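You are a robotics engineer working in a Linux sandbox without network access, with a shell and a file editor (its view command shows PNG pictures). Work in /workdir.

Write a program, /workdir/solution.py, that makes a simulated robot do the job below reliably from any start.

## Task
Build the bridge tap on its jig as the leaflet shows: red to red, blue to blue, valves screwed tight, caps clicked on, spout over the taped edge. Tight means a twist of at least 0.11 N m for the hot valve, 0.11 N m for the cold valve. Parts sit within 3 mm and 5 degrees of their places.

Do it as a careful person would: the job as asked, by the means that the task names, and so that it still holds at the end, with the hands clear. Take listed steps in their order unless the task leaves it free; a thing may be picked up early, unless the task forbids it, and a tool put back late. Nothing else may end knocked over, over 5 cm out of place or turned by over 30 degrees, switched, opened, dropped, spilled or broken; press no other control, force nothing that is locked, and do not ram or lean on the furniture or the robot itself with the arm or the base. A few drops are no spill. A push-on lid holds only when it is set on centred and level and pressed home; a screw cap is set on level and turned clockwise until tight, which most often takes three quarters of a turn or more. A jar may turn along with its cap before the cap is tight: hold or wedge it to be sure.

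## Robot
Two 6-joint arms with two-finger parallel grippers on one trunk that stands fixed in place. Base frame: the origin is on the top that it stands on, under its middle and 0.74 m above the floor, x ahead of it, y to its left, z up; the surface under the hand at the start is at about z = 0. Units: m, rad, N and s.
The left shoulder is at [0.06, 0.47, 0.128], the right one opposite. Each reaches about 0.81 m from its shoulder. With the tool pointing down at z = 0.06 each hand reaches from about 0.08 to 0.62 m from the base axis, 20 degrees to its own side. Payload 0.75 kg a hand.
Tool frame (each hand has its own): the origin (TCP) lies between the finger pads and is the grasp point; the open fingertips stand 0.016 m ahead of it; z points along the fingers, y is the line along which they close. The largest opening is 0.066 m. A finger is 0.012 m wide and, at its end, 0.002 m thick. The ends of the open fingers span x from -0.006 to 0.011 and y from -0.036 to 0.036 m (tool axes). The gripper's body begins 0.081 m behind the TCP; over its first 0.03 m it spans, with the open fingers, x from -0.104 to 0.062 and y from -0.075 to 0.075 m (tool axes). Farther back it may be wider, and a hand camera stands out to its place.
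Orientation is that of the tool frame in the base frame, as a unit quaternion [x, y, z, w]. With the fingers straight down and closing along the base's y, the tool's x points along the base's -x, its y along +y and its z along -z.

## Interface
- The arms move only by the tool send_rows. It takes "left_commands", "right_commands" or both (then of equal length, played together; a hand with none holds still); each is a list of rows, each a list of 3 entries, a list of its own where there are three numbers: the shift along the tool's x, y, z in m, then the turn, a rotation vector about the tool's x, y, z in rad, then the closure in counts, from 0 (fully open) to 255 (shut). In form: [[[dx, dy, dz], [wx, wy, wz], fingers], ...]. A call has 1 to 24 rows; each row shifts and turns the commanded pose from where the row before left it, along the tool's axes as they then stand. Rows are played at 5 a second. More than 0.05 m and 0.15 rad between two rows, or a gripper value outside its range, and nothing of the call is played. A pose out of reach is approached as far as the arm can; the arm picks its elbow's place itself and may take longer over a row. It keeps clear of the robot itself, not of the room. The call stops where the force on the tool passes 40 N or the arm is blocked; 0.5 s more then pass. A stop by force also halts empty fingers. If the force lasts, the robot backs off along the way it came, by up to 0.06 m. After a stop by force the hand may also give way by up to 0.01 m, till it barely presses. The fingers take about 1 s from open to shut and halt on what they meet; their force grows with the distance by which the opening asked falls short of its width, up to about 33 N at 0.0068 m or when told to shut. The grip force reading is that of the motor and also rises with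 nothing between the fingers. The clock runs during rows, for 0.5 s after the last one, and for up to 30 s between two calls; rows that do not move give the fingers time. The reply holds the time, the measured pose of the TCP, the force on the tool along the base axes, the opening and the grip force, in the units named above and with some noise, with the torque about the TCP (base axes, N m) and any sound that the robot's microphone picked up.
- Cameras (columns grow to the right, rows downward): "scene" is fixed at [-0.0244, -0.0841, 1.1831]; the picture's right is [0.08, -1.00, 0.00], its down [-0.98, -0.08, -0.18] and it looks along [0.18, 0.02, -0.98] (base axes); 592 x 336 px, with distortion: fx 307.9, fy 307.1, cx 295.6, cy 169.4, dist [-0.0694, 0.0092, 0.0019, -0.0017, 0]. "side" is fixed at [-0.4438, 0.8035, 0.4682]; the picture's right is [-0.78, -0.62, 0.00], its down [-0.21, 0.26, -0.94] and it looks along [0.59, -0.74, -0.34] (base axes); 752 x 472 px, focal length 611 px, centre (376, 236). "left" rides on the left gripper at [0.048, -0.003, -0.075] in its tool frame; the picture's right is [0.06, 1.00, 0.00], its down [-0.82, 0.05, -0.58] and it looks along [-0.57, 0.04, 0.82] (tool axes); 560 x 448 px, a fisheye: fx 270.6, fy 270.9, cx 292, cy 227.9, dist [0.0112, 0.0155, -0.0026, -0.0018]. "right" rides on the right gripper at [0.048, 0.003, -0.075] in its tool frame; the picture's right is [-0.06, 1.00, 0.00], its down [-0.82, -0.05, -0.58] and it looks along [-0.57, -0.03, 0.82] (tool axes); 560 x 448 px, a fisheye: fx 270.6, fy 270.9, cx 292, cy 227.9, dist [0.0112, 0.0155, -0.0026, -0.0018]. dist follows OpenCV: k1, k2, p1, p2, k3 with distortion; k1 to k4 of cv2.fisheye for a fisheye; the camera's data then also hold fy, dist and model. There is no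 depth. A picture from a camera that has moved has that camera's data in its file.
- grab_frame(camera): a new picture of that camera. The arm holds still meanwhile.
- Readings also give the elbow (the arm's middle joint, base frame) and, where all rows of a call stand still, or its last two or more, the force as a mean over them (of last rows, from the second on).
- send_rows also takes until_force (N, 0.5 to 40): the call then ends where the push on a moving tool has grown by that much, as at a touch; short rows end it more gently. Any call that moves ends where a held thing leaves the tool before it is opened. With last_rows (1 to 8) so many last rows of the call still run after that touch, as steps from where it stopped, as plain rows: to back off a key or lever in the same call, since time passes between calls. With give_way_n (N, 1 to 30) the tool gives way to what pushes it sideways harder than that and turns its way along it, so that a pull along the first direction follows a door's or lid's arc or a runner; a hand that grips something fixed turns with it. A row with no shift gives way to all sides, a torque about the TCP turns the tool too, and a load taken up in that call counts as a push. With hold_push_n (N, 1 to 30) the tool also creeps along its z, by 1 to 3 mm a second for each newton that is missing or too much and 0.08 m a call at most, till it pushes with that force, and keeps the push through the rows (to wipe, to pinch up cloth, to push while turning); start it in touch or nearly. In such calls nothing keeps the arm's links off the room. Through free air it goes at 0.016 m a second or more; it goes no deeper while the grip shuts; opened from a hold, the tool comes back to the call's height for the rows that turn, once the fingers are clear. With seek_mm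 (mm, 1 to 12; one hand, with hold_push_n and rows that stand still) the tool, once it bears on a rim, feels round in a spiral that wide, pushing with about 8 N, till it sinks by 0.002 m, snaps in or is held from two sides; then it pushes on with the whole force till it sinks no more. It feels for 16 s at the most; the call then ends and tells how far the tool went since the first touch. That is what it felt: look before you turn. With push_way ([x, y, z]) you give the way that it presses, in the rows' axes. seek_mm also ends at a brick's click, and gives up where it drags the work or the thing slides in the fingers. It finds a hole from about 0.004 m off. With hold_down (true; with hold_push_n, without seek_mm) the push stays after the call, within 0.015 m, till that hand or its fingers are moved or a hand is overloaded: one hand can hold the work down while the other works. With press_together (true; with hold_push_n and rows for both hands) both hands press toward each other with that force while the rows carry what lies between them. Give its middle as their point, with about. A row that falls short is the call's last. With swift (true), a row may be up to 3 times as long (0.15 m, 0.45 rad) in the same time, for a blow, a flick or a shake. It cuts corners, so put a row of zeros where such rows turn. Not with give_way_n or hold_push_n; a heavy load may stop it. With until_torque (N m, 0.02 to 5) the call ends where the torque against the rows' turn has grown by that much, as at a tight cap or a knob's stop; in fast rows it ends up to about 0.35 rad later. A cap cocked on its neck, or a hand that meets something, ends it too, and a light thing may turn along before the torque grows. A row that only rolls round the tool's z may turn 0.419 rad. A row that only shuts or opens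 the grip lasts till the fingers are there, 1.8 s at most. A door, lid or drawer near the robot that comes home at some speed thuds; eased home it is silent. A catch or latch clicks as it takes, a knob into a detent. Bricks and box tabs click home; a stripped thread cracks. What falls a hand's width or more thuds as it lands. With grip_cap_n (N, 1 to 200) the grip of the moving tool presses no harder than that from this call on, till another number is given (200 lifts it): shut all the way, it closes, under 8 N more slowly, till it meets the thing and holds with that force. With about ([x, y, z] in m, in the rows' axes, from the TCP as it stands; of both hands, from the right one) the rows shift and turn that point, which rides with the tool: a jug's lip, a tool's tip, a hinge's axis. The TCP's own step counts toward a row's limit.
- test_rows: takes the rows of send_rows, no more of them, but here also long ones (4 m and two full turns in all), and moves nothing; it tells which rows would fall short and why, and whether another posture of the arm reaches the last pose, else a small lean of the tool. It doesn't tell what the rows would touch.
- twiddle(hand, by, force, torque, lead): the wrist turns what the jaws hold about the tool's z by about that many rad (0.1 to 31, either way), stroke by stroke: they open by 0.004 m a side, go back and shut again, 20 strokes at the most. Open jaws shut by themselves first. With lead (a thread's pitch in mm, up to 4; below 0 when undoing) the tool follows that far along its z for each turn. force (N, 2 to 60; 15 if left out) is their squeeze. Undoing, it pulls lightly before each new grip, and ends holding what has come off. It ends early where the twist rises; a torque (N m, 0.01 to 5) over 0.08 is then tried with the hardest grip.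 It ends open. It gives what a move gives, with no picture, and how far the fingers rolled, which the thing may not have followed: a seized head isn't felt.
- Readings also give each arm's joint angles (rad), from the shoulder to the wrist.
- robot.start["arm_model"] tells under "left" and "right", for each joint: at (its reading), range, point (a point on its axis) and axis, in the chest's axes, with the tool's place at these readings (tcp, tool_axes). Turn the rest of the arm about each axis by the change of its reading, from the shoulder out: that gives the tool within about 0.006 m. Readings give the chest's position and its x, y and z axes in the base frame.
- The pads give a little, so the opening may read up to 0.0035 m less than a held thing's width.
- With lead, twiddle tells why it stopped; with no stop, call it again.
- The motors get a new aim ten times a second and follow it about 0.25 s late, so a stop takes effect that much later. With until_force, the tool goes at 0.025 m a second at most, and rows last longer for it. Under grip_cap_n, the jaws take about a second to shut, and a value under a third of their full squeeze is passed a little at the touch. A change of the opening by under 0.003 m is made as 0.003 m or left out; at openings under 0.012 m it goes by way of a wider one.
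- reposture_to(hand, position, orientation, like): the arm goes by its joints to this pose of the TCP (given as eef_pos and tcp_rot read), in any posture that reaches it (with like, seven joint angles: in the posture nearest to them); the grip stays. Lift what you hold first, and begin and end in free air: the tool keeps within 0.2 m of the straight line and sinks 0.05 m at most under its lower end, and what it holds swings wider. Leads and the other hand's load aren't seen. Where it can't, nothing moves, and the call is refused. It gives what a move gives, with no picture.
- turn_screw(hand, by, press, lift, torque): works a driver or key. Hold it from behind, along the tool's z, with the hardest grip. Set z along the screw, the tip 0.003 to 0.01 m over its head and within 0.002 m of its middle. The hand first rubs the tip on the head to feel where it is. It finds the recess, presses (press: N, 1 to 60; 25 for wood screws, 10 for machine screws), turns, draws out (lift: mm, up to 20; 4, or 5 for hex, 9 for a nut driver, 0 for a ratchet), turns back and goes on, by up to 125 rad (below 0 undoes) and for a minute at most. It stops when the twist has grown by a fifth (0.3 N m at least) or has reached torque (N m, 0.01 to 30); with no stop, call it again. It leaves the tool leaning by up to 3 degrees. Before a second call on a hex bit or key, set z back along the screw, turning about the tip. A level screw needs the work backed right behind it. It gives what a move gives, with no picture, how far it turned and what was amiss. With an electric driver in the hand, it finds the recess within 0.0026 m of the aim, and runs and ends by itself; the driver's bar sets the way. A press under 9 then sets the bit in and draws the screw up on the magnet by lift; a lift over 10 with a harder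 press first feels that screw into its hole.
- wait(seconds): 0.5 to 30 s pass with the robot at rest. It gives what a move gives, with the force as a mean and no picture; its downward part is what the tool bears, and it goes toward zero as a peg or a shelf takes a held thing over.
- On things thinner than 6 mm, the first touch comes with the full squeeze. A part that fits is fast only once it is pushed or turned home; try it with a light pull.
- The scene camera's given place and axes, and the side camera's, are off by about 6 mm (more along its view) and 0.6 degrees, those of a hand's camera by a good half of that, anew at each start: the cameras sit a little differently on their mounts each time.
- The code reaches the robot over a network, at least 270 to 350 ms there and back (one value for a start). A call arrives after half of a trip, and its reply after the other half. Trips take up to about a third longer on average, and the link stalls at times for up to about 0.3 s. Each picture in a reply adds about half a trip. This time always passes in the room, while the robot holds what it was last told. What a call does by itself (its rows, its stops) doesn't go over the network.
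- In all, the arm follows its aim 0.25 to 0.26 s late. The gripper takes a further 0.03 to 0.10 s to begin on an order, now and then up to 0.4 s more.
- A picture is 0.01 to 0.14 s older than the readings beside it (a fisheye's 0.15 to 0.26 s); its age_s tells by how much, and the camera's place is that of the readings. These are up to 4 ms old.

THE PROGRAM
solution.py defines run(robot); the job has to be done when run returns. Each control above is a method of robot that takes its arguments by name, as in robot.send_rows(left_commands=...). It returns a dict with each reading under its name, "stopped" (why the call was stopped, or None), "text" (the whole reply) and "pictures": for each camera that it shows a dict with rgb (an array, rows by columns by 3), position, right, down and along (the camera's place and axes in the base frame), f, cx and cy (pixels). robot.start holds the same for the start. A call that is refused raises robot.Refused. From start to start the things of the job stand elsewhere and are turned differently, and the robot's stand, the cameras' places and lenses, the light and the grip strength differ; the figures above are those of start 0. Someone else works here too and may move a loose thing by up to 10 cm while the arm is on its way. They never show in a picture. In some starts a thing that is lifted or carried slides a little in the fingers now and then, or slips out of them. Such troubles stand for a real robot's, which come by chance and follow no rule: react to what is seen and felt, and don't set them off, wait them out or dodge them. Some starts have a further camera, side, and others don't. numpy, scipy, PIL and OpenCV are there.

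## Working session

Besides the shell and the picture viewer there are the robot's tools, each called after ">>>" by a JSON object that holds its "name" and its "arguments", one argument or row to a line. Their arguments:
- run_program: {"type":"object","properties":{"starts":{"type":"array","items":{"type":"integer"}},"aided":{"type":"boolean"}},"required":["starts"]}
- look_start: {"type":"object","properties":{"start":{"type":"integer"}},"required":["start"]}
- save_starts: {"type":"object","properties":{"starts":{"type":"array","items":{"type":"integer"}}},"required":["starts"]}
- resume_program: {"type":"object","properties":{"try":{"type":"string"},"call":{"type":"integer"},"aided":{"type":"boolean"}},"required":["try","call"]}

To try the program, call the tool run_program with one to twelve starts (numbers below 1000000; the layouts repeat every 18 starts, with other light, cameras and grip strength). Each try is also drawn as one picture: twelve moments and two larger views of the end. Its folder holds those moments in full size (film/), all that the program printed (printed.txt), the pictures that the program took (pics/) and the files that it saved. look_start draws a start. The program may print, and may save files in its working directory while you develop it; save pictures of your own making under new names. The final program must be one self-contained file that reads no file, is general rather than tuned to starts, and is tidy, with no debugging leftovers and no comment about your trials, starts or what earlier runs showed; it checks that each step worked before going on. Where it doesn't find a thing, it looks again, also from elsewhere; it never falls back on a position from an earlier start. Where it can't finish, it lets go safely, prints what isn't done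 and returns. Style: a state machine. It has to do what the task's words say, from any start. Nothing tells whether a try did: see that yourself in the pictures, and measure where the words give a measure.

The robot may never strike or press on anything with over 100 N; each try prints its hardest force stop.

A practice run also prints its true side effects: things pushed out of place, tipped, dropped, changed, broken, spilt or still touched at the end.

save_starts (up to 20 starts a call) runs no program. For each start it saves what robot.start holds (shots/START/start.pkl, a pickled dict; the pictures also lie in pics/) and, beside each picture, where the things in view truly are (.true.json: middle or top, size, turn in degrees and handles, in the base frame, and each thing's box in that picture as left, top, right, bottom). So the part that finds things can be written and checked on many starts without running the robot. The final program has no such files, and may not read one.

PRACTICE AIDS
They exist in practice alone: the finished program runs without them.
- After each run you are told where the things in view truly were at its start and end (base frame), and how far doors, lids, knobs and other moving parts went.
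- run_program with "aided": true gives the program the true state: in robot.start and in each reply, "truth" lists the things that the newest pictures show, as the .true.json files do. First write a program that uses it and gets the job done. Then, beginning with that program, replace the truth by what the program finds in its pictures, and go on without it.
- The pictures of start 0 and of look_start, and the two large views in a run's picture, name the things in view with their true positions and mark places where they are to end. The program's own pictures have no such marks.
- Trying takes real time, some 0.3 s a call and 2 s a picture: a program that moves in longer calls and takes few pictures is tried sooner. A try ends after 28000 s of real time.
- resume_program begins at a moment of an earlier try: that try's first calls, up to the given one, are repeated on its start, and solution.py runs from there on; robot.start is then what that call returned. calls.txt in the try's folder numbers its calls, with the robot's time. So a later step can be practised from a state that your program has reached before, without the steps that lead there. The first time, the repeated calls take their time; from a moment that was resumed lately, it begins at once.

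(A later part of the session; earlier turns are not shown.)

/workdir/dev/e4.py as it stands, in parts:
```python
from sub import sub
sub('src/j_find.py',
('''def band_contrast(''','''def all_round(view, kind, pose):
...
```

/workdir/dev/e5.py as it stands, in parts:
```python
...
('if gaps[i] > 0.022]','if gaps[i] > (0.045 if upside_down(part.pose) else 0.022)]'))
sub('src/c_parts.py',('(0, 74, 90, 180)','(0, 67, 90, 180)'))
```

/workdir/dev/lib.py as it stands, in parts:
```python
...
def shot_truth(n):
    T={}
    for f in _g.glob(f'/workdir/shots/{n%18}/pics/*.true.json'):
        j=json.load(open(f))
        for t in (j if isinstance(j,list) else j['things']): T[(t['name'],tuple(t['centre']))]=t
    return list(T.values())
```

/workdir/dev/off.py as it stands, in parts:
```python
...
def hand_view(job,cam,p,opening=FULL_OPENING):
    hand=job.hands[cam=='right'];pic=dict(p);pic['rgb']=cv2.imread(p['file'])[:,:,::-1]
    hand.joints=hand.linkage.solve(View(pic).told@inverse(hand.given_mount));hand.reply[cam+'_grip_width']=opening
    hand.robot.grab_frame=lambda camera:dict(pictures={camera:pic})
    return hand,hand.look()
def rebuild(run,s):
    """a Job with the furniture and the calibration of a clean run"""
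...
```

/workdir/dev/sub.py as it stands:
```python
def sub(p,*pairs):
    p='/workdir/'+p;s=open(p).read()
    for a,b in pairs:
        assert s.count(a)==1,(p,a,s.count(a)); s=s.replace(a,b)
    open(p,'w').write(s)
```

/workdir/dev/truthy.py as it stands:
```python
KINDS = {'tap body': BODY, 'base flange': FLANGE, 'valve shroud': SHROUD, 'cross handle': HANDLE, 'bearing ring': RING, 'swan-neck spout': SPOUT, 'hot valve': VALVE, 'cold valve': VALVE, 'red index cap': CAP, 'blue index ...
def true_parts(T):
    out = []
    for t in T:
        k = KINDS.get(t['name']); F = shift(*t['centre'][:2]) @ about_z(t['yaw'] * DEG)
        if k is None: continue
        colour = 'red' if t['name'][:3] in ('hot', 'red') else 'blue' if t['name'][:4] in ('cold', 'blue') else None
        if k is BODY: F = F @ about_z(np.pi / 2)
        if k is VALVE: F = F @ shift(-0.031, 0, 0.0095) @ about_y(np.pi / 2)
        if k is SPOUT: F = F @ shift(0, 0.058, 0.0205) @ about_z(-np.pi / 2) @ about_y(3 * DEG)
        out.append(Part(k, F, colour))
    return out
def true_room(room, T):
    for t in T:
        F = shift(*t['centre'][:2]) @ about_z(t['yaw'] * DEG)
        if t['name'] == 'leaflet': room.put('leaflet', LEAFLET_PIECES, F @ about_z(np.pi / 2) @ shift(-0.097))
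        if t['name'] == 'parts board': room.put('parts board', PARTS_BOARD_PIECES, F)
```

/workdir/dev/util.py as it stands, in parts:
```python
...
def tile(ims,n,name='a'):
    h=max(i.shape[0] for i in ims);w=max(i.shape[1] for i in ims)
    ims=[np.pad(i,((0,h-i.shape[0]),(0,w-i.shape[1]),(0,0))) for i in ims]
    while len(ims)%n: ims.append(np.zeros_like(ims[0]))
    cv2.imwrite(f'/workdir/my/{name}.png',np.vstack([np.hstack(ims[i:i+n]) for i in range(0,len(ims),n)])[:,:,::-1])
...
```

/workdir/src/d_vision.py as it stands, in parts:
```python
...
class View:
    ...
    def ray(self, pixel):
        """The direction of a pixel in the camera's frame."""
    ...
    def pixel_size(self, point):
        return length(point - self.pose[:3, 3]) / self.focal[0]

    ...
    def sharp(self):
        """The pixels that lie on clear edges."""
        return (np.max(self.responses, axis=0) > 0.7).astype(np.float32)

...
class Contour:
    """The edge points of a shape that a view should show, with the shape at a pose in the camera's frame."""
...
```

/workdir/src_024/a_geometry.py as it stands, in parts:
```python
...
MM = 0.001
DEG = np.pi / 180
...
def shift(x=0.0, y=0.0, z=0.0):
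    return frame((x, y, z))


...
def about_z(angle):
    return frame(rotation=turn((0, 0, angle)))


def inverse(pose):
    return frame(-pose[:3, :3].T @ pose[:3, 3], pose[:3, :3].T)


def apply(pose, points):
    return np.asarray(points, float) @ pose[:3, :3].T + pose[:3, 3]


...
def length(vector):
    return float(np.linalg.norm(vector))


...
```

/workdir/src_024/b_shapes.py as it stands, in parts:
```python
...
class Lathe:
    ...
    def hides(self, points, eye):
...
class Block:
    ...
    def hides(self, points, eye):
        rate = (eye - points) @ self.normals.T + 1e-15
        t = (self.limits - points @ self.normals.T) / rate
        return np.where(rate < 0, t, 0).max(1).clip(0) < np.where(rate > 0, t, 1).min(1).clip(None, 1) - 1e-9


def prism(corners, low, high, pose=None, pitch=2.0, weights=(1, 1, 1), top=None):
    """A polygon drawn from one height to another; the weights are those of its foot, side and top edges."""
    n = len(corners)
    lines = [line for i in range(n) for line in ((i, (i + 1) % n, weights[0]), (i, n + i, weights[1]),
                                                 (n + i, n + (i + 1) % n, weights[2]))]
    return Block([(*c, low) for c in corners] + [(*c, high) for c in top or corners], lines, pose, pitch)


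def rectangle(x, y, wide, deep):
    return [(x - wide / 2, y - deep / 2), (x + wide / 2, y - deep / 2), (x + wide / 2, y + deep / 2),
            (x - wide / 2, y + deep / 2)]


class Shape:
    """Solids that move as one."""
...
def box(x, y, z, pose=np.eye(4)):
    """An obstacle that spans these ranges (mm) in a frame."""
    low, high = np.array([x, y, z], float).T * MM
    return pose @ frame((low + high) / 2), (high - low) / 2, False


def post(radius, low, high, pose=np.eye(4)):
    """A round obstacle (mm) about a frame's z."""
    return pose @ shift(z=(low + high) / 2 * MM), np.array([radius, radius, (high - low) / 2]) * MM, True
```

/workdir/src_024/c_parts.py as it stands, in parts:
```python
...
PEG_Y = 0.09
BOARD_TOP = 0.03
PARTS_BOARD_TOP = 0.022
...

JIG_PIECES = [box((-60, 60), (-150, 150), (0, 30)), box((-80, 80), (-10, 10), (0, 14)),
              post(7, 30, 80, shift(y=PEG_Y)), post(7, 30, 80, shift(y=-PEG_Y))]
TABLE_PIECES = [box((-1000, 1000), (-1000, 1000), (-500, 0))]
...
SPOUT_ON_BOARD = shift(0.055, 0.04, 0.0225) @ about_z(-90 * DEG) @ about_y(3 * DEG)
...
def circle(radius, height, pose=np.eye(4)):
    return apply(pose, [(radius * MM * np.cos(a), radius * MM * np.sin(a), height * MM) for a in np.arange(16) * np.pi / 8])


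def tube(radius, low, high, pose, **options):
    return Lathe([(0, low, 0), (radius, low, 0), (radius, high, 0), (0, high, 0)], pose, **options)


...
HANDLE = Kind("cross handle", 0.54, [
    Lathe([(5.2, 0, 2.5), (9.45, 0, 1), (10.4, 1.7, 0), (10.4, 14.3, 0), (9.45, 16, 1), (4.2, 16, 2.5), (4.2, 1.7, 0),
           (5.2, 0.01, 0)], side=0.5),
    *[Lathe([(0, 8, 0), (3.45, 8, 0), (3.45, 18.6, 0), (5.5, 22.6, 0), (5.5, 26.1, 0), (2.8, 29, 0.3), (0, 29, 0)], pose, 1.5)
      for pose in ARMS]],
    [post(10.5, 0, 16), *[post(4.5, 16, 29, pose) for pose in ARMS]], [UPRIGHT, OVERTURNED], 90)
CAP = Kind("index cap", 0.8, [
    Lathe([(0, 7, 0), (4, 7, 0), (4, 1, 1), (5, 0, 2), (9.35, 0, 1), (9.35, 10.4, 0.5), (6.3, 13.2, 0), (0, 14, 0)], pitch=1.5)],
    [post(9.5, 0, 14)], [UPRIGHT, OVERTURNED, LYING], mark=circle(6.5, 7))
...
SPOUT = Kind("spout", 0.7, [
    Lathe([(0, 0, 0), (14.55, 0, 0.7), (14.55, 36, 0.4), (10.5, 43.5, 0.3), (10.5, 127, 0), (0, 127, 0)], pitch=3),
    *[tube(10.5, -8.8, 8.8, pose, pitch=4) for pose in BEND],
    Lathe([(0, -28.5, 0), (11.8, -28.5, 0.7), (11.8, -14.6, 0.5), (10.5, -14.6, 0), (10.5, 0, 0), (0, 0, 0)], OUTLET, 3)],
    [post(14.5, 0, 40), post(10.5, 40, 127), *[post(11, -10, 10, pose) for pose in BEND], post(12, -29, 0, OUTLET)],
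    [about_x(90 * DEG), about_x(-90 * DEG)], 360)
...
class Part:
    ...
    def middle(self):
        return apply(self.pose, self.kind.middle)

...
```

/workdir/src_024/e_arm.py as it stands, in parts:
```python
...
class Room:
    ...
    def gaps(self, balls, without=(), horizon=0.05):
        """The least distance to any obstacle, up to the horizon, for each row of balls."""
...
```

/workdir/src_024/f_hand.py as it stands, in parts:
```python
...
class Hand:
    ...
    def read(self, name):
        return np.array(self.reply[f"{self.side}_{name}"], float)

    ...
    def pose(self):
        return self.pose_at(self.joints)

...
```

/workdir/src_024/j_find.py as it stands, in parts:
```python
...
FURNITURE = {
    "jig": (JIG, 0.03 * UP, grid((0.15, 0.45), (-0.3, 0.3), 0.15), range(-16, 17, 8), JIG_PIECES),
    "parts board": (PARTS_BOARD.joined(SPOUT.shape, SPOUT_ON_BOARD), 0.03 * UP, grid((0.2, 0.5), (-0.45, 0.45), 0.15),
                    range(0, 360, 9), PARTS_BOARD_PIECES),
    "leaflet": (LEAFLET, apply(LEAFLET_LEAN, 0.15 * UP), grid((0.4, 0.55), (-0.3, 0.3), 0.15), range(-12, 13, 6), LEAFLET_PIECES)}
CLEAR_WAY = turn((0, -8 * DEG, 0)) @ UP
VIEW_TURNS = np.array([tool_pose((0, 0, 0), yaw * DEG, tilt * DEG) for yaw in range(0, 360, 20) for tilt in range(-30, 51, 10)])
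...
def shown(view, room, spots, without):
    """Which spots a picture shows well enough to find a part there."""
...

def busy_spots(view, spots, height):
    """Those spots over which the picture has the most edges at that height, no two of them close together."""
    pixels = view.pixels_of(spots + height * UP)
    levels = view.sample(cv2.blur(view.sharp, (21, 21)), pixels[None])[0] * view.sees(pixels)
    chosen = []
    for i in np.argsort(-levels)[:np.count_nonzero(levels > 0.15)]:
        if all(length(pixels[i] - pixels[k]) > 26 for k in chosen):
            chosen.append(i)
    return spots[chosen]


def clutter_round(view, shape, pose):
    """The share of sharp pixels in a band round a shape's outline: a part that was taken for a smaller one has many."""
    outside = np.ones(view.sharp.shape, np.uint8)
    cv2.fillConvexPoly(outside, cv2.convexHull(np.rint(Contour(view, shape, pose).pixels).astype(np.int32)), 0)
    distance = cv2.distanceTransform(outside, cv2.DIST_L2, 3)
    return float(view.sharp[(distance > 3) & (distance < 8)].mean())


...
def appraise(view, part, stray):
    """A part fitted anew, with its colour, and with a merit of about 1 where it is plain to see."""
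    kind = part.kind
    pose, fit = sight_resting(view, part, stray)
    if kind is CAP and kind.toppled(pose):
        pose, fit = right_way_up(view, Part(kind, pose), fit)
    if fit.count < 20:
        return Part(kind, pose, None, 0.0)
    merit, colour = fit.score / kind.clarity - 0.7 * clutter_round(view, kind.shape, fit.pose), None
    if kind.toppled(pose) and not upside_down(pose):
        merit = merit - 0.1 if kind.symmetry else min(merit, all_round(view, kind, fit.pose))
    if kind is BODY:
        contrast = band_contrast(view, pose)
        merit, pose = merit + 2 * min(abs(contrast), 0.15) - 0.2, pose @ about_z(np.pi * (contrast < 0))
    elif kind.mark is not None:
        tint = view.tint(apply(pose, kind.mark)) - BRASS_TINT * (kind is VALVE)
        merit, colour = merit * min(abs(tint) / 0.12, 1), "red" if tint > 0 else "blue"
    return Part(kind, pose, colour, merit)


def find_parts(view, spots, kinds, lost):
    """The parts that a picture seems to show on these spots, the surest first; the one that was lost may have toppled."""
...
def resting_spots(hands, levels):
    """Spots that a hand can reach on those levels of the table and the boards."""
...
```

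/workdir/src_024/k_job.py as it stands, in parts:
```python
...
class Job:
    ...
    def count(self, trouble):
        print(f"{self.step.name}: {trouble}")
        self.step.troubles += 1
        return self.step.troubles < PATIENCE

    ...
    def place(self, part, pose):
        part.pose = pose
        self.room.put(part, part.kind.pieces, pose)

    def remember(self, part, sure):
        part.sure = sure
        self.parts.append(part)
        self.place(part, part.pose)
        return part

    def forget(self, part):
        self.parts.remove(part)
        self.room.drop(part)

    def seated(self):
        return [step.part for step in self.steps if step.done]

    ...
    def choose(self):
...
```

View /workdir/my/a.png

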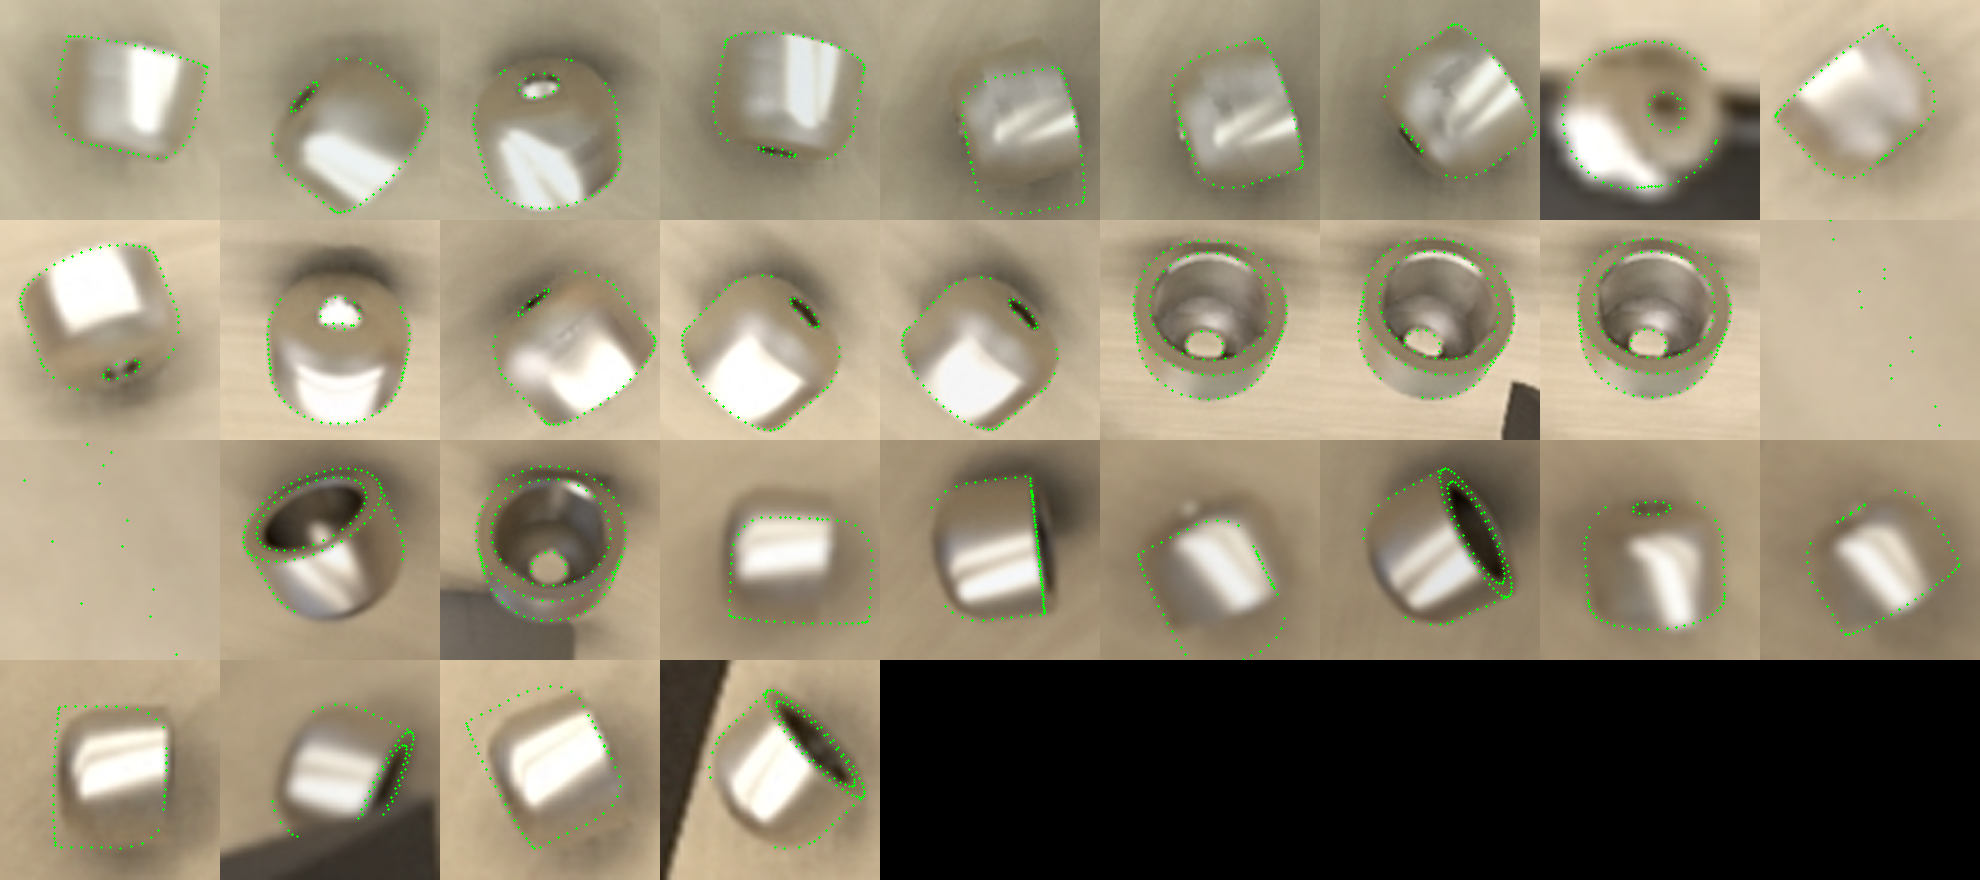

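```bash
cd /workdir/dev; cat > lostset.py <<'EOF'
from off import *
exec(open('truthy.py').read())
def state(s):
    """the job of run 024 at the time of the loss, with the true places"""
    job,L=rebuild(24,s)
    for p in true_parts(shot_truth(s)):
        p.pose=p.pose if p.kind is not SPOUT else job.furniture['parts board']@SPOUT_ON_BOARD
        job.remember(p,True)
    for st in job.steps[:{111:4,114:6}[s]]:
        job.choose();job.place(job.part,job.jig@st.seat);st.done=True
    job.choose();job.lost=job.part;job.forget(job.part)
    def move(kind,old,new):
        p=min((p for p in job.parts if p.kind is kind),key=lambda p:length(p.middle[:2]-old));job.place(p,new)
    if s==111: move(HANDLE,np.array([.243,-.149]),shift(.242,-.1486)@about_z(118*DEG))
    if s==114: move(CAP,np.array([.163,.114]),shift(.163,.114))
    return job,L,np.array({111:(0.278,-0.139,0),114:(0.106,0.063,0)}[s])
EOF
cat > u6.py <<'EOF'
import sys
from lostset import *
import lib
s=int(sys.argv[1]);job,L,P=state(s);lib.DOUBTFUL=0.25
print([(p.kind.name[:8],np.round(p.middle[:2]*1e3).tolist()) for p in job.parts if p not in job.seated()])
spots=resting_spots(job.hands,[0,BOARD_TOP,PARTS_BOARD_TOP]);out=[]
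for n in [n for n in L if n>{111:360,114:576}[s] and L[n][0] in('left','right')][::int(sys.argv[2])]:
    hand,v=hand_view(job,*L[n]);c=shown(v,job.room,spots,['table']);t=time.time()
    vis=c.any() and np.linalg.norm(spots[c]-P,axis=1).min()<0.016
    F=[]
    for lev in (spots[:,2]==0,spots[:,2]>0):
        F+=find_parts(v,spots[c&lev],[job.lost.kind],job.lost)
    F=[p for p in F if not any(map(p.clashes,job.parts)) and job.room.gaps(np.append(p.middle,0)[None,None],['table',*job.parts])[0]>0]
    tr=[round(p.merit,2) for p in F if length((p.middle-P)[:2])<0.02];fa=[(round(p.merit,2),*np.round(p.middle*1e3).astype(int).tolist()) for p in F if length((p.middle-P)[:2])>=0.02]
    print(n,'z%.0f'%(v.pose[2,3]*1e3),'VIS' if vis else '',tr,fa[:5],'%.0fs'%(time.time()-t),flush=True)
EOF
export OMP_NUM_THREADS=1 OPENBLAS_NUM_THREADS=1; (timeout 550 python3 u6.py 111 3 > m1.txt 2>&1 &) ; timeout 550 python3 u6.py 114 3 > m2.txt 2>&1; sleep 3; cut -c1-200 m1.txt m2.txt
```

```text
[('valve sh', [293.0, 459.0]), ('cross ha', [242.0, -149.0]), ('valve sh', [91.0, 229.0]), ('cross ha', [59.0, -149.0]), ('bearing ', [131.0, -7.0]), ('spout', [358.0, -239.0]), ('index ca', [175.0, -
371 z308 VIS [0.38] [] 4s
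379 z312  [] [] 1s
391 z305  [] [(0.32, 607, 309, 10)] 2s
400 z310 VIS [0.6] [] 2s
409 z307  [] [] 2s
421 z293  [] [] 2s
432 z298 VIS [] [(0.33, 255, -6, 40)] 3s
443 z278  [] [(0.25, 362, 81, 10)] 2s
452 z281  [] [] 2s
462 z301  [] [(0.36, 611, -515, 9)] 2s
471 z321 VIS [0.39] [(0.37, 279, 100, 39)] 6s
479 z300  [0.52] [] 2s
490 z310 VIS [] [] 4s
496 z297 VIS [0.47] [(0.37, 238, 196, 38)] 5s
509 z289  [] [] 2s
519 z307  [] [] 2s
530 z299 VIS [] [(0.3, 254, -6, 40)] 5s
538 z202  [] [] 0s
551 z290  [] [] 5s
559 z310  [] [(0.33, 242, 186, 40)] 3s
570 z299  [] [] 2s
580 z301  [] [] 0s
589 z334 VIS [0.51] [(0.51, 496, 240, 9), (0.39, 502, 108, 9)] 6s
599 z367  [] [(0.33, 318, 147, 40), (0.29, 317, 33, 39)] 5s
607 z328  [] [] 4s
616 z305  [] [(0.35, 168, 477, 9)] 5s
622 z296  [] [] 3s
634 z300  [] [] 2s
642 z281  [] [(0.26, 158, 3, 10), (0.25, 225, 162, 39)] 5s
651 z314  [] [] 0s
662 z285  [] [] 0s
[('cross ha', [166.0, -157.0]), ('cross ha', [375.0, -409.0]), ('bearing ', [170.0, -60.0]), ('spout', [377.0, -300.0]), ('index ca', [152.0, -313.0]), ('index ca', [163.0, 114.0])]
579 z307 VIS [np.float64(0.74)] [] 1s
587 z153 VIS [0.64] [(0.58, 159, -39, 11)] 2s
594 z298 VIS [] [(np.float64(0.6), 191, 57, 16), (0.49, 145, 59, 12), (np.float64(0.34), 162, 85, 16), (0.3, 168, 57, 13)] 2s
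604 z312  [] [(np.float64(0.4), -47, 24, 15)] 1s
613 z295 VIS [0.34] [(np.float64(0.33), 332, -112, 16), (np.float64(0.48), 242, 127, 47), (np.float64(0.44), 301, -24, 46), (np.float64(0.39), 238, -34, 45), (np.float64(0.38), 301, 27, 46)] 2s
622 z244  [] [(np.float64(0.37), 498, -8, 16), (np.float64(0.36), 508, 18, 16), (np.float64(0.36), 349, -89, 16), (0.34, 198, -140, 12), (np.float64(0.4), 278, -14, 47)] 2s
638 z293  [] [(np.float64(0.37), 438, 140, 16), (np.float64(0.36), 502, 21, 16), (np.float64(0.33), 497, 144, 16), (0.33, 372, 58, 11), (np.float64(0.36), 505, 33, 46)] 1s
648 z282  [] [(np.float64(0.35), 509, 14, 16), (np.float64(0.34), 494, 70, 16), (np.float64(0.34), 488, -193, 16), (np.float64(0.34), 491, -72, 16), (np.float64(0.33), 496, 158, 16)] 2s
655 z309  [] [(np.float64(0.28), 170, 496, 16)] 1s
665 z299  [] [(np.float64(0.48), 650, -521, 16), (np.float64(0.44), 617, -558, 16), (np.float64(0.29), 424, -375, 16), (np.float64(0.49), 456, -335, 38)] 0s
673 z339  [] [(np.float64(0.45), 358, 19, 16), (np.float64(0.45), 358, 40, 16), (np.float64(0.44), 355, 45, 46), (0.43, 380, -222, 33), (np.float64(0.4), 260, -9, 46)] 3s
685 z322  [] [(np.float64(0.49), 439, -365, 16), (np.float64(0.46), 461, -358, 17), (np.float64(0.39), 179, -177, 16), (np.float64(0.38), 301, -340, 15), (np.float64(0.37), 511, -236, 16)] 1s
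692 z299 VIS [0.38] [(np.float64(0.41), 434, -144, 15), (0.33, 382, -91, 12), (np.float64(0.3), 2, -60, 16), (0.28, 405, -122, 11), (0.3, 370, -165, 33)] 2s
703 z305  [] [(0.35, 392, -367, 11), (np.float64(0.26), 181, -145, 16), (np.float64(0.39), 231, -89, 46), (np.float64(0.38), 355, -13, 46), (np.float64(0.3), 390, -360, 38)] 2s
712 z287  [] [(0.39, 189, 48, 11), (np.float64(0.36), 479, -235, 16), (np.float64(0.49), 458, -163, 38), (np.float64(0.42), 263, -19, 47), (np.float64(0.37), 479, -236, 38)] 2s
722 z304 VIS [0.55] [(np.float64(0.48), 24, 102, 16)] 0s
733 z293  [] [(np.float64(0.43), 494, 36, 16), (np.float64(0.39), 496, 127, 16), (np.float64(0.38), 491, -103, 16), (np.float64(0.37), 499, 1, 16), (0.46, 232, 112, 41)] 1s
744 z239  [] [(np.float64(0.32), 505, 194, 38)] 0s
754 z310  [] [(0.37, 150, -184, 15), (np.float64(0.4), 429, -343, 37)] 1s
763 z297  [] [] 0s
776 z295  [] [] 0s
786 z322  [] [(np.float64(0.55), 237, -78, 46), (0.52, 322, -74, 46), (np.float64(0.5), 241, -43, 46), (np.float64(0.48), 241, 127, 46), (0.27, 373, -219, 34)] 3s
796 z319 VIS [0.6] [(0.54, 356, 25, 16), (0.48, 198, 95, 16), (np.float64(0.48), 334, 181, 46), (np.float64(0.4), 335, -7, 46), (np.float64(0.39), 334, 81, 46)] 3s
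805 z335  [] [] 2s
816 z123  [] [(0.44, 368, 69, 11)] 1s
824 z293 VIS [0.77] [(np.float64(0.32), 293, 185, 46)] 2s
832 z294  [] [(np.float64(0.35), 496, 135, 16), (0.33, 369, 59, 12), (np.float64(0.46), 520, 181, 38), (np.float64(0.43), 517, 41, 46), (np.float64(0.41), 516, 17, 46)] 2s
842 z283  [] [(np.float64(0.51), 513, 96, 45), (np.float64(0.47), 264, -75, 47), (np.float64(0.39), 240, -60, 46), (np.float64(0.38), 521, 17, 46), (np.float64(0.37), 264, -18, 46)] 3s
852 z237  [] [(0.35, 378, 72, 12), (np.float64(0.27), 505, 131, 16), (np.float64(0.32), 505, 191, 38)] 1s
860 z281  [] [(0.64, 396, -405, 11), (np.float64(0.39), 504, -120, 16), (np.float64(0.33), 492, -17, 16), (np.float64(0.33), 509, 25, 16), (np.float64(0.3), 401, -365, 16)] 2s
870 z305  [] [] 0s
879 z299  [] [(np.float64(0.47), 620, -574, 16), (np.float64(0.41), 638, -556, 16), (np.float64(0.4), 673, -521, 16), (np.float64(0.38), 488, -210, 16), (np.float64(0.37), 502, -142, 16)] 3s
888 z302  [] [(np.float64(0.52), 371, -433, 17), (np.float64(0.4), 316, -331, 16), (np.float64(0.41), 428, -346, 38)] 1s
896 z168  [] [] 1s
904 z333 VIS [0.59] [(np.float64(0.59), 240, -28, 47), (np.float64(0.49), 313, -108, 45), (np.float64(0.48), 240, 146, 46), (np.float64(0.47), 506, 184, 38), (np.float64(0.41), 288, 40, 46)] 4s
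914 z303 VIS [0.36] [(0.72, 401, 62, 12), (0.37, 407, -117, 12), (np.float64(0.5), 338, -89, 46), (np.float64(0.38), 235, 136, 46), (np.float64(0.36), 235, -33, 46)] 3s
920 z285 VIS [np.float64(0.75)] [(np.float64(0.59), 215, 45, 16), (np.float64(0.47), 443, 181, 15), (0.27, 152, -133, 10), (np.float64(0.5), 231, -35, 45), (np.float64(0.41), 351, 170, 46)] 4s
931 z303  [] [(np.float64(0.41), 178, -146, 16), (0.27, 236, -110, 11), (np.float64(0.44), 393, -327, 39), (np.float64(0.38), 234, -59, 46), (0.31, 311, -110, 47)] 2s
942 z301  [] [(np.float64(0.39), 312, 371, 16), (np.float64(0.33), 214, 182, 16), (np.float64(0.32), 320, 394, 16), (0.3, 331, 205, 11)] 1s
954 z292  [] [(np.float64(0.46), 490, -132, 16), (np.float64(0.39), 497, 163, 16), (np.float64(0.38), 476, -29, 16), (np.float64(0.37), 493, -12, 16), (np.float64(0.35), 502, 18, 16)] 3s
967 z304  [] [(0.31, 241, -263, 11), (np.float64(0.55), 408, -331, 38), (np.float64(0.51), 455, -328, 38), (np.float64(0.37), 428, -259, 38), (np.float64(0.35), 362, -246, 38)] 1s
976 z297  [] [(np.float64(0.41), 517, 203, 38), (np.float64(0.27), 516, 180, 38)] 1s
988 z303  [] [(0.35, 607, -575, 11), (np.float64(0.32), 659, -519, 16), (np.float64(0.28), 653, -555, 16), (0.25, 385, -435, 11)] 2s
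998 z309  [] [(np.float64(0.37), 168, -498, 16)] 1s
1006 z178  [] [(0.28, 233, 114, 46), (np.float64(0.27), 233, -10, 47)] 2s
1014 z331  [] [(np.float64(0.44), 357, 17, 16), (np.float64(0.41), 357, -43, 16), (np.float64(0.4), 227, 228, 16), (0.52, 257, 109, 46), (0.5, 255, -45, 46)] 4s
1023 z324  [] [(np.float64(0.41), 345, 1, 17), (0.41, 359, 29, 11), (np.float64(0.36), 346, -90, 15), (np.float64(0.39), 334, -92, 46), (np.float64(0.32), 348, -20, 46)] 4s
```

```bash
cd /workdir/dev; python3 - <<'EOF'
from sub import sub
sub('src/c_parts.py',('''JIG_PIECES = [box((-60, 60), (-150, 150), (0, 30)), box((-80, 80), (-10, 10), (0, 14)),
              post(7, 30, 80, shift(y=PEG_Y)), post(7, 30, 80, shift(y=-PEG_Y))]''',
'''JIG_PIECES = [box((-60, 60), (-150, 150), (0, 30)), box((-80, -60), (-10, 10), (0, 14)), box((60, 80), (-10, 10), (0, 14)),
              post(7, 30, 80, shift(y=PEG_Y)), post(7, 30, 80, shift(y=-PEG_Y))]'''))
sub('src/j_find.py',('''def busy_spots(view, spots, height):''','''def ignore_known(view, room, furniture):
    """Leaves a picture only those sharp pixels that nothing known accounts for; of a board's slab only the edges count."""
    solids = []
    for owner, pieces in room.things.items():
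        for back, half, is_round in pieces[owner in ("table", *BOARDS):]:
            x, y, z = half / MM + 3
            solids.append(tube(x, -z, z, inverse(back), pitch=50) if is_round
                          else prism(rectangle(0, 0, 2 * x, 2 * y), -z, z, inverse(back), weights=(0, 0, 0)))
    rows, columns = np.nonzero(view.sharp)
    rays = view.ray(np.column_stack([columns, rows]))
    view.sharp[rows, columns] = ~Shape(solids).hides(apply(view.pose, rays), view.pose[:3, 3])
    for name in BOARDS:
        contour = Contour(view, FURNITURE[name][0], inverse(view.pose) @ furniture[name])
        for pixel, point in zip(np.rint(contour.pixels).astype(int).tolist(), apply(furniture[name], contour.points)):
            cv2.circle(view.sharp, pixel, int(0.004 / view.pixel_size(point)) + 1, 0, -1)


def busy_spots(view, spots, height):'''),
('CLEAR_WAY = ','BOARDS = ("jig", "parts board")\nCLEAR_WAY = '))
EOF
cat > u7.py <<'EOF'
from lostset import *
ims=[]
for s,ns in ((114,(587,613,692,904)),(111,(670,850,589,371))):
    job,L,P=state(s)
    for n in ns:
        hand,v=hand_view(job,*L[n]);old=v.sharp.copy();t=time.time();ignore_known(v,job.room,job.furniture);print(time.time()-t)
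        im=v.rgb.copy();im[old>0]=(0,0,255);im[v.sharp>0]=(255,0,0);ims.append(im)
tile(ims,4)
EOF
python3 u7.py
```

```text
0.34568142890930176
0.19366145133972168
0.27553820610046387
0.2984616756439209
0.15267086029052734
0.24012041091918945
0.17134380340576172
0.1812429428100586
```

View /workdir/my/a.png

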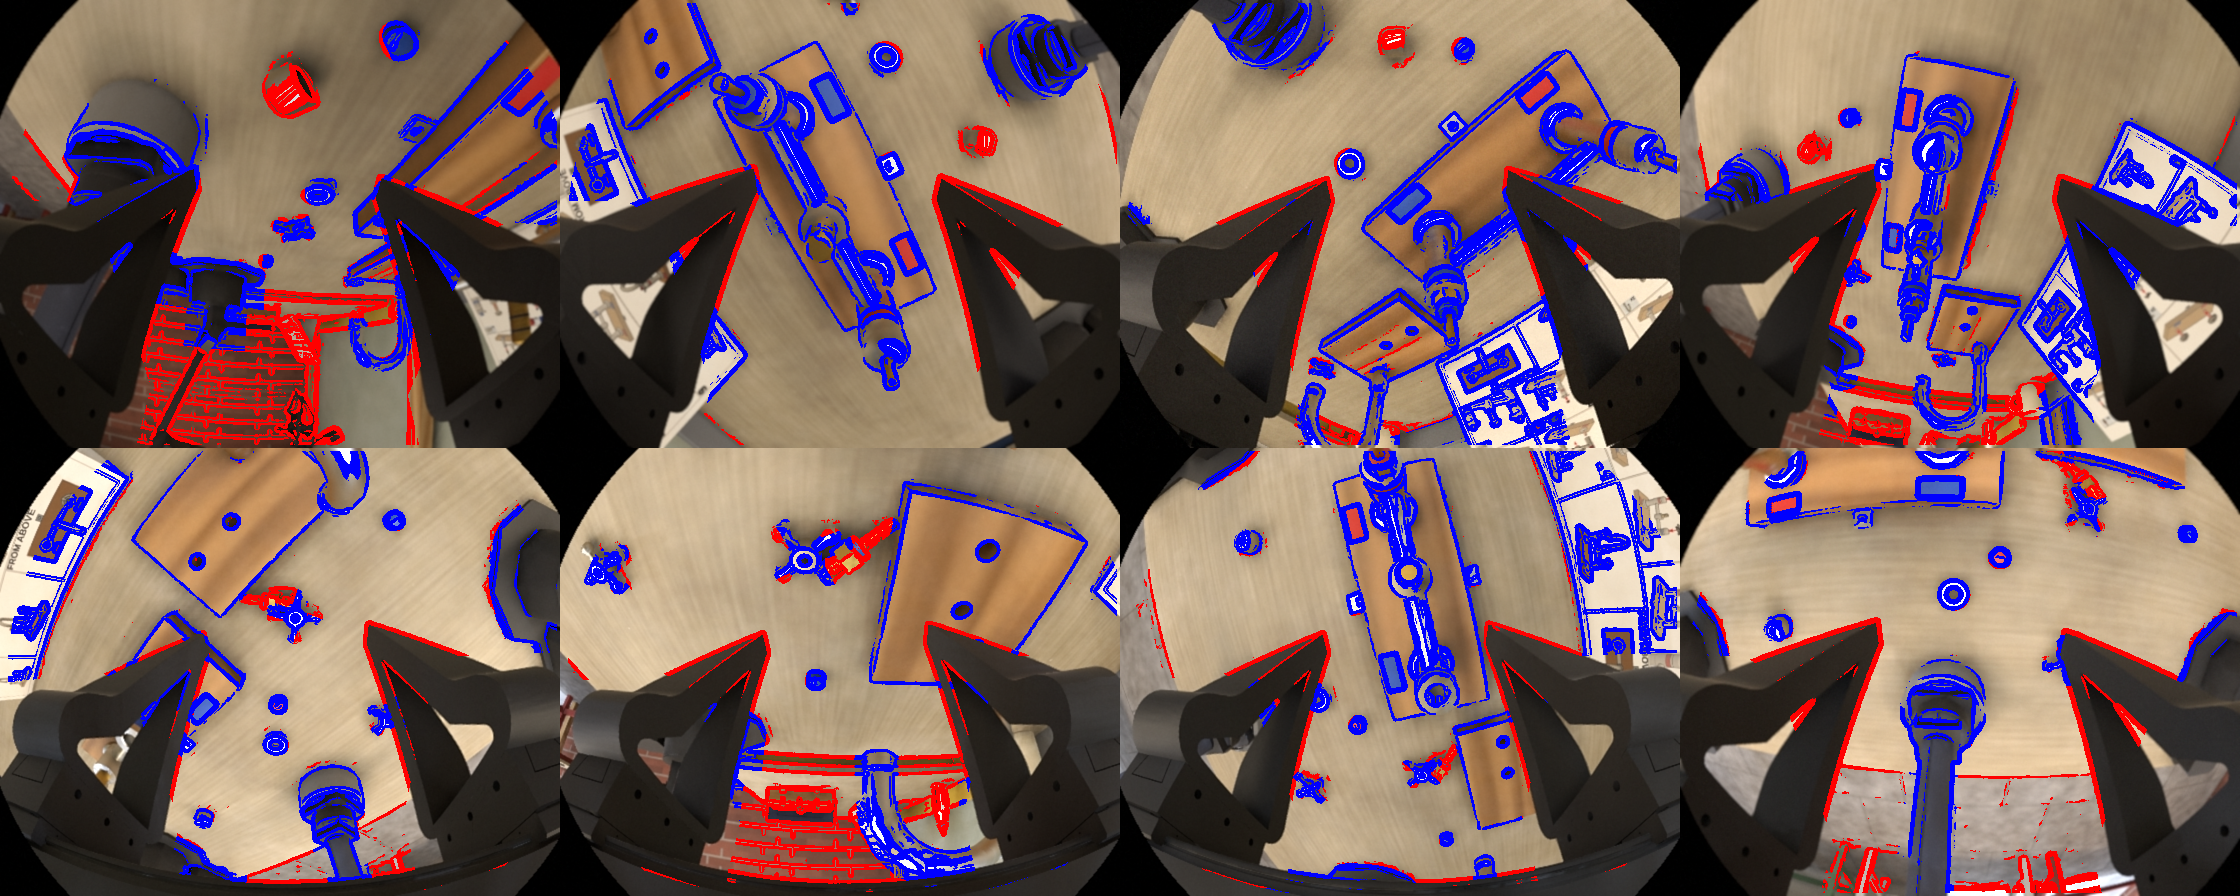

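```bash
cd /workdir/dev; python3 - <<'EOF'
from sub import sub
sub('src/j_find.py',('half / MM + 3','half / MM + 4'),('int(0.004 / view.pixel_size(point)) + 1','int(0.005 / view.pixel_size(point)) + 1'),
('''def clutter_round(view, shape, pose):
    """The share of sharp pixels in a band round a shape's outline: a part that was taken for a smaller one has many."""
''','''def sharp_shares(view, shape, pose):
    """The shares of sharp pixels within a shape's outline and in a band round it, where a larger thing would have many."""
'''),
('''    return float(view.sharp[(distance > 3) & (distance < 8)].mean())''','''    return float(view.sharp[distance < 1].mean()), float(view.sharp[(distance > 3) & (distance < 8)].mean())'''),
('''    merit, colour = fit.score / kind.clarity - 0.7 * clutter_round(view, kind.shape, fit.pose), None
''','''    within, clutter = sharp_shares(view, kind.shape, fit.pose)
    merit, colour = fit.score / kind.clarity * min(within / 0.2, 1) - 0.7 * clutter, None
'''))
s=open('u6.py').read().replace("t=time.time()\n","t=time.time();ignore_known(v,job.room,job.furniture)\n").replace("round(p.merit,2)","round(float(p.merit),2)").replace("tr=[round(float(p.merit),2) for","tr=[(round(float(p.merit),2),round(sharp_shares(v,p.kind.shape,inverse(v.pose)@p.pose)[0],2)) for").replace("    print(n,","    if vis or tr or fa: print(n,")
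open('u6.py','w').write(s)
EOF
export OMP_NUM_THREADS=1 OPENBLAS_NUM_THREADS=1; (timeout 550 python3 u6.py 111 1 > m1.txt 2>&1 &) ; timeout 550 python3 u6.py 114 1 > m2.txt 2>&1; sleep 20; cut -c1-170 m1.txt m2.txt
```

```text
[('valve sh', [293.0, 459.0]), ('cross ha', [242.0, -149.0]), ('valve sh', [91.0, 229.0]), ('cross ha', [59.0, -149.0]), ('bearing ', [131.0, -7.0]), ('spout', [358.0, -2
371 z308 VIS [(0.62, 0.53)] [] 0s
377 z303 VIS [(0.51, 0.37)] [] 0s
387 z307 VIS [(0.62, 0.36)] [] 0s
397 z301 VIS [] [] 1s
400 z310 VIS [(0.81, 0.34)] [] 0s
416 z299 VIS [] [] 1s
432 z298 VIS [] [] 0s
462 z301  [] [(0.36, 611, -515, 9)] 1s
471 z321 VIS [(0.59, 0.45)] [] 0s
476 z320 VIS [] [] 0s
479 z300  [(0.72, 0.47)] [] 0s
490 z310 VIS [(0.54, 0.46)] [] 0s
492 z291 VIS [(0.58, 0.44)] [] 0s
496 z297 VIS [(0.75, 0.47)] [] 0s
504 z297 VIS [] [] 0s
516 z307 VIS [] [] 0s
530 z299 VIS [] [] 0s
532 z227 VIS [] [] 0s
535 z313 VIS [] [] 0s
554 z292 VIS [(0.51, 0.31)] [] 0s
583 z303  [] [(0.33, 616, -507, 10), (0.26, 649, -468, 9)] 1s
586 z320 VIS [(0.59, 0.51)] [] 0s
589 z334 VIS [(0.69, 0.45)] [] 0s
591 z335 VIS [(0.61, 0.46)] [] 1s
605 z320 VIS [] [] 1s
610 z303 VIS [] [] 0s
654 z301 VIS [(0.73, 0.43)] [] 1s
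657 z300  [] [(0.35, 364, 115, 9)] 1s
670 z306 VIS [(0.75, 0.47)] [] 1s
692 z309  [] [(0.51, 149, -539, 9), (0.39, 172, -466, 8)] 1s
709 z303  [] [(0.28, 629, -499, 10)] 1s
714 z330 VIS [(0.64, 0.46)] [] 1s
716 z336 VIS [(0.52, 0.48)] [] 1s
718 z336  [(0.54, 0.48)] [] 0s
724 z310  [(0.55, 0.37)] [] 0s
726 z305 VIS [(0.44, 0.3)] [] 0s
733 z304 VIS [(0.75, 0.51)] [] 0s
735 z304 VIS [(0.61, 0.38)] [] 1s
744 z305 VIS [(0.56, 0.34)] [] 1s
752 z302 VIS [] [] 0s
776 z309 VIS [] [] 0s
784 z282 VIS [(0.56, 0.24)] [] 1s
791 z300 VIS [] [] 0s
820 z304  [] [(0.34, 618, -515, 9)] 1s
823 z319 VIS [(0.59, 0.49)] [] 0s
825 z331 VIS [(0.71, 0.45)] [] 0s
827 z341 VIS [(0.61, 0.46)] [] 1s
844 z325 VIS [(0.72, 0.29)] [] 0s
848 z303 VIS [(0.75, 0.52)] [] 0s
850 z177 VIS [(0.86, 0.47)] [] 1s
854 z155 VIS [(0.93, 0.33)] [] 1s
864 z312 VIS [(0.79, 0.5)] [] 1s
866 z176 VIS [(0.79, 0.45)] [] 1s
872 z299 VIS [(0.74, 0.5)] [] 0s
883 z295 VIS [] [] 0s
958 z328 VIS [(0.68, 0.4)] [] 1s
960 z337 VIS [(0.64, 0.54)] [] 1s
[('cross ha', [166.0, -157.0]), ('cross ha', [375.0, -409.0]), ('bearing ', [170.0, -60.0]), ('spout', [377.0, -300.0]), ('index ca', [152.0, -313.0]), ('index ca', [163.
579 z307 VIS [(0.74, 0.66)] [] 0s
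581 z134 VIS [(0.71, 0.64)] [] 1s
585 z307 VIS [(0.51, 0.57)] [] 0s
587 z153 VIS [(0.64, 0.63)] [] 1s
590 z298 VIS [(1.05, 0.62)] [(0.38, 131, -107, 16)] 0s
592 z305 VIS [(0.49, 0.42)] [(0.41, 63, -7, 16)] 0s
594 z298 VIS [] [(0.34, 357, 25, 16), (0.33, 346, 141, 16)] 1s
601 z302 VIS [(0.78, 0.63)] [(0.45, 356, 71, 16), (0.42, 356, 14, 16), (0.36, 356, -82, 16), (0.33, 356, 154, 16)] 1s
613 z295 VIS [(0.57, 0.59)] [] 0s
617 z309  [] [(0.39, 174, -186, 11), (0.27, 146, -182, 14)] 0s
620 z306  [] [(0.38, 489, -200, 16), (0.31, 354, -90, 16)] 1s
622 z244  [] [(0.41, 349, -89, 16)] 1s
627 z295  [] [(0.28, 492, -174, 16)] 0s
633 z278  [] [(0.3, 489, -183, 16)] 1s
638 z293  [] [(0.37, 438, 140, 16)] 0s
650 z308  [] [(0.36, 665, -518, 16), (0.28, 500, -204, 16), (0.25, 643, -578, 16)] 1s
652 z299  [] [(0.32, 355, -94, 11)] 1s
662 z267  [] [(0.32, 347, 185, 16)] 1s
665 z299  [] [(0.48, 650, -521, 16), (0.44, 617, -558, 16)] 0s
673 z339  [] [(0.4, 358, -17, 16), (0.39, 358, -55, 16), (0.37, 358, 104, 16), (0.34, 358, 152, 16), (0.29, 358, 40, 16)] 1s
677 z334  [] [(0.47, 436, 82, 16), (0.46, 358, 81, 16), (0.43, 358, 25, 16), (0.39, 358, -59, 16), (0.38, 358, 151, 16)] 1s
680 z327 VIS [(0.66, 0.57)] [] 0s
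685 z322  [] [(0.39, 179, -177, 16)] 0s
687 z315  [] [(0.37, 479, -252, 16), (0.35, 480, -216, 16), (0.3, 349, 163, 16)] 1s
689 z336  [] [(0.4, 489, -198, 16), (0.38, 383, -427, 16), (0.35, 479, -236, 16), (0.34, 477, -304, 16), (0.32, 486, -283, 16)] 1s
692 z299 VIS [(0.65, 0.56)] [] 0s
694 z299 VIS [(0.53, 0.43)] [(0.34, 348, 125, 16), (0.28, 347, -44, 16), (0.28, 348, -75, 16), (0.27, 347, 20, 16)] 1s
707 z304  [] [(0.37, 348, 27, 17)] 0s
710 z250  [] [(0.35, 349, 187, 16)] 0s
712 z287  [] [(0.37, 481, -201, 16), (0.33, 355, 23, 16)] 1s
718 z303  [] [(0.34, 107, 40, 12)] 0s
722 z304 VIS [(0.55, 0.65)] [(0.48, 24, 102, 16)] 0s
725 z286  [] [(0.34, 347, 185, 16)] 0s
729 z274  [] [(0.26, 489, -214, 15)] 0s
733 z293  [] [(0.37, 499, 1, 16), (0.36, 347, 183, 16)] 0s
738 z300  [] [(0.49, 656, -469, 17)] 0s
740 z282  [] [(0.28, 297, -17, 47)] 1s
744 z239  [] [(0.32, 491, 28, 12)] 0s
748 z294  [] [(0.34, 468, -279, 16), (0.33, 489, -195, 16), (0.29, 353, -93, 15)] 1s
754 z310  [] [(0.44, 149, -185, 15), (0.28, 177, -184, 11)] 0s
758 z307  [(0.78, 0.82)] [] 0s
761 z282  [] [(0.3, 492, -191, 16)] 0s
771 z302  [] [(0.31, 632, -559, 16), (0.29, 680, -526, 16)] 1s
783 z305  [] [(0.3, 623, -568, 17), (0.28, 666, -516, 16)] 0s
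791 z336 VIS [(0.83, 0.69)] [(0.48, 358, 19, 16), (0.42, 358, 73, 16), (0.4, 358, -67, 16), (0.38, 358, 126, 16)] 1s
796 z319 VIS [(0.6, 0.81)] [(0.39, 355, 61, 16), (0.38, 355, -64, 16)] 1s
798 z328 VIS [(0.71, 0.6)] [] 0s
803 z325  [] [(0.36, 480, -246, 16), (0.35, 482, -185, 16), (0.34, 481, -221, 16), (0.31, 485, -294, 16)] 1s
805 z335  [] [(0.5, 175, -182, 11)] 0s
813 z308 VIS [(0.58, 0.58)] [] 0s
818 z300 VIS [(0.59, 0.7)] [] 1s
821 z312 VIS [(0.36, 0.77)] [(0.39, 357, 136, 16), (0.37, 357, 161, 16)] 1s
824 z293 VIS [(0.77, 0.59)] [] 0s
829 z302 VIS [(0.46, 0.43)] [] 0s
837 z300  [] [(0.32, 112, 38, 12)] 0s
842 z283  [] [(0.28, 347, -84, 16)] 1s
844 z302  [] [(0.68, 493, -198, 16), (0.37, 346, -90, 16)] 0s
849 z293  [] [(0.38, 438, 81, 16), (0.3, 358, -104, 15), (0.26, 356, 24, 15), (0.52, 339, 53, 46)] 0s
860 z281  [] [(0.28, 488, -204, 16)] 1s
863 z303 VIS [(0.93, 0.59)] [] 0s
873 z292  [] [(0.52, 340, 93, 46)] 1s
877 z279  [] [(0.44, 492, -201, 16), (0.43, 345, -91, 16)] 0s
879 z299  [] [(0.47, 620, -574, 16), (0.41, 638, -556, 16), (0.4, 673, -521, 16), (0.38, 489, -179, 16)] 1s
881 z305  [] [(0.28, 634, -539, 17)] 0s
898 z342 VIS [(0.8, 0.77)] [(0.49, 357, 18, 16), (0.38, 357, -77, 16)] 1s
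904 z333 VIS [(0.76, 0.84)] [(0.41, 358, 26, 16), (0.37, 358, 110, 16), (0.33, 366, 144, 16), (0.32, 355, 41, 47)] 1s
907 z313 VIS [(0.61, 0.75)] [(0.31, 356, -51, 16)] 1s
911 z328  [] [(0.39, 477, -321, 16), (0.35, 481, -205, 16), (0.33, 479, -252, 16)] 1s
914 z303 VIS [(0.63, 0.55)] [] 0s
918 z302  [] [(0.32, 347, 15, 16), (0.32, 347, -71, 16)] 1s
920 z285 VIS [(0.75, 0.68)] [] 0s
925 z303  [] [(0.47, 430, 337, 16), (0.31, 346, 186, 16)] 0s
927 z308 VIS [(1.08, 0.66)] [] 0s
931 z303  [] [(0.4, 169, -184, 15)] 1s
934 z304  [] [(0.28, 366, 58, 16)] 0s
938 z296  [] [(0.28, 488, -197, 16)] 0s
942 z301  [] [(0.39, 312, 371, 16), (0.35, 238, 208, 15), (0.32, 320, 394, 16)] 0s
950 z203  [] [(0.32, 488, -173, 15)] 0s
954 z292  [] [(0.33, 362, 72, 14), (0.33, 347, 181, 15), (0.3, 491, -202, 16)] 1s
973 z301 VIS [(0.73, 0.82)] [] 0s
979 z294 VIS [(0.55, 0.51)] [] 1s
982 z283  [] [(0.38, 480, -232, 16), (0.32, 355, 23, 16)] 1s
988 z303  [] [(0.44, 384, -435, 11), (0.35, 607, -575, 11), (0.32, 659, -519, 16), (0.28, 653, -555, 16), (0.27, 393, -404, 16)] 1s
995 z303  [] [(0.39, 294, 513, 16)] 0s
1001 z296  [] [(0.45, 634, -552, 16)] 1s
1004 z328 VIS [(0.76, 0.61)] [] 1s
1012 z333  [] [(0.46, 358, 78, 16), (0.44, 358, 23, 16), (0.37, 358, 121, 16), (0.35, 358, -53, 16), (0.32, 358, 55, 16)] 1s
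1014 z331  [] [(0.46, 357, 72, 16), (0.44, 357, 17, 16), (0.41, 357, -42, 16), (0.37, 357, 108, 16), (0.38, 356, 111, 46)] 1s
1016 z340  [] [(0.27, 362, 80, 16), (0.32, 354, -19, 46), (0.26, 356, 36, 47)] 1s
1019 z330 VIS [(0.77, 0.61)] [] 0s
1023 z324  [] [(0.41, 345, 1, 17), (0.36, 354, -21, 16), (0.36, 346, -90, 15)] 0s
1025 z329  [] [(0.32, 346, -92, 16)] 0s
```

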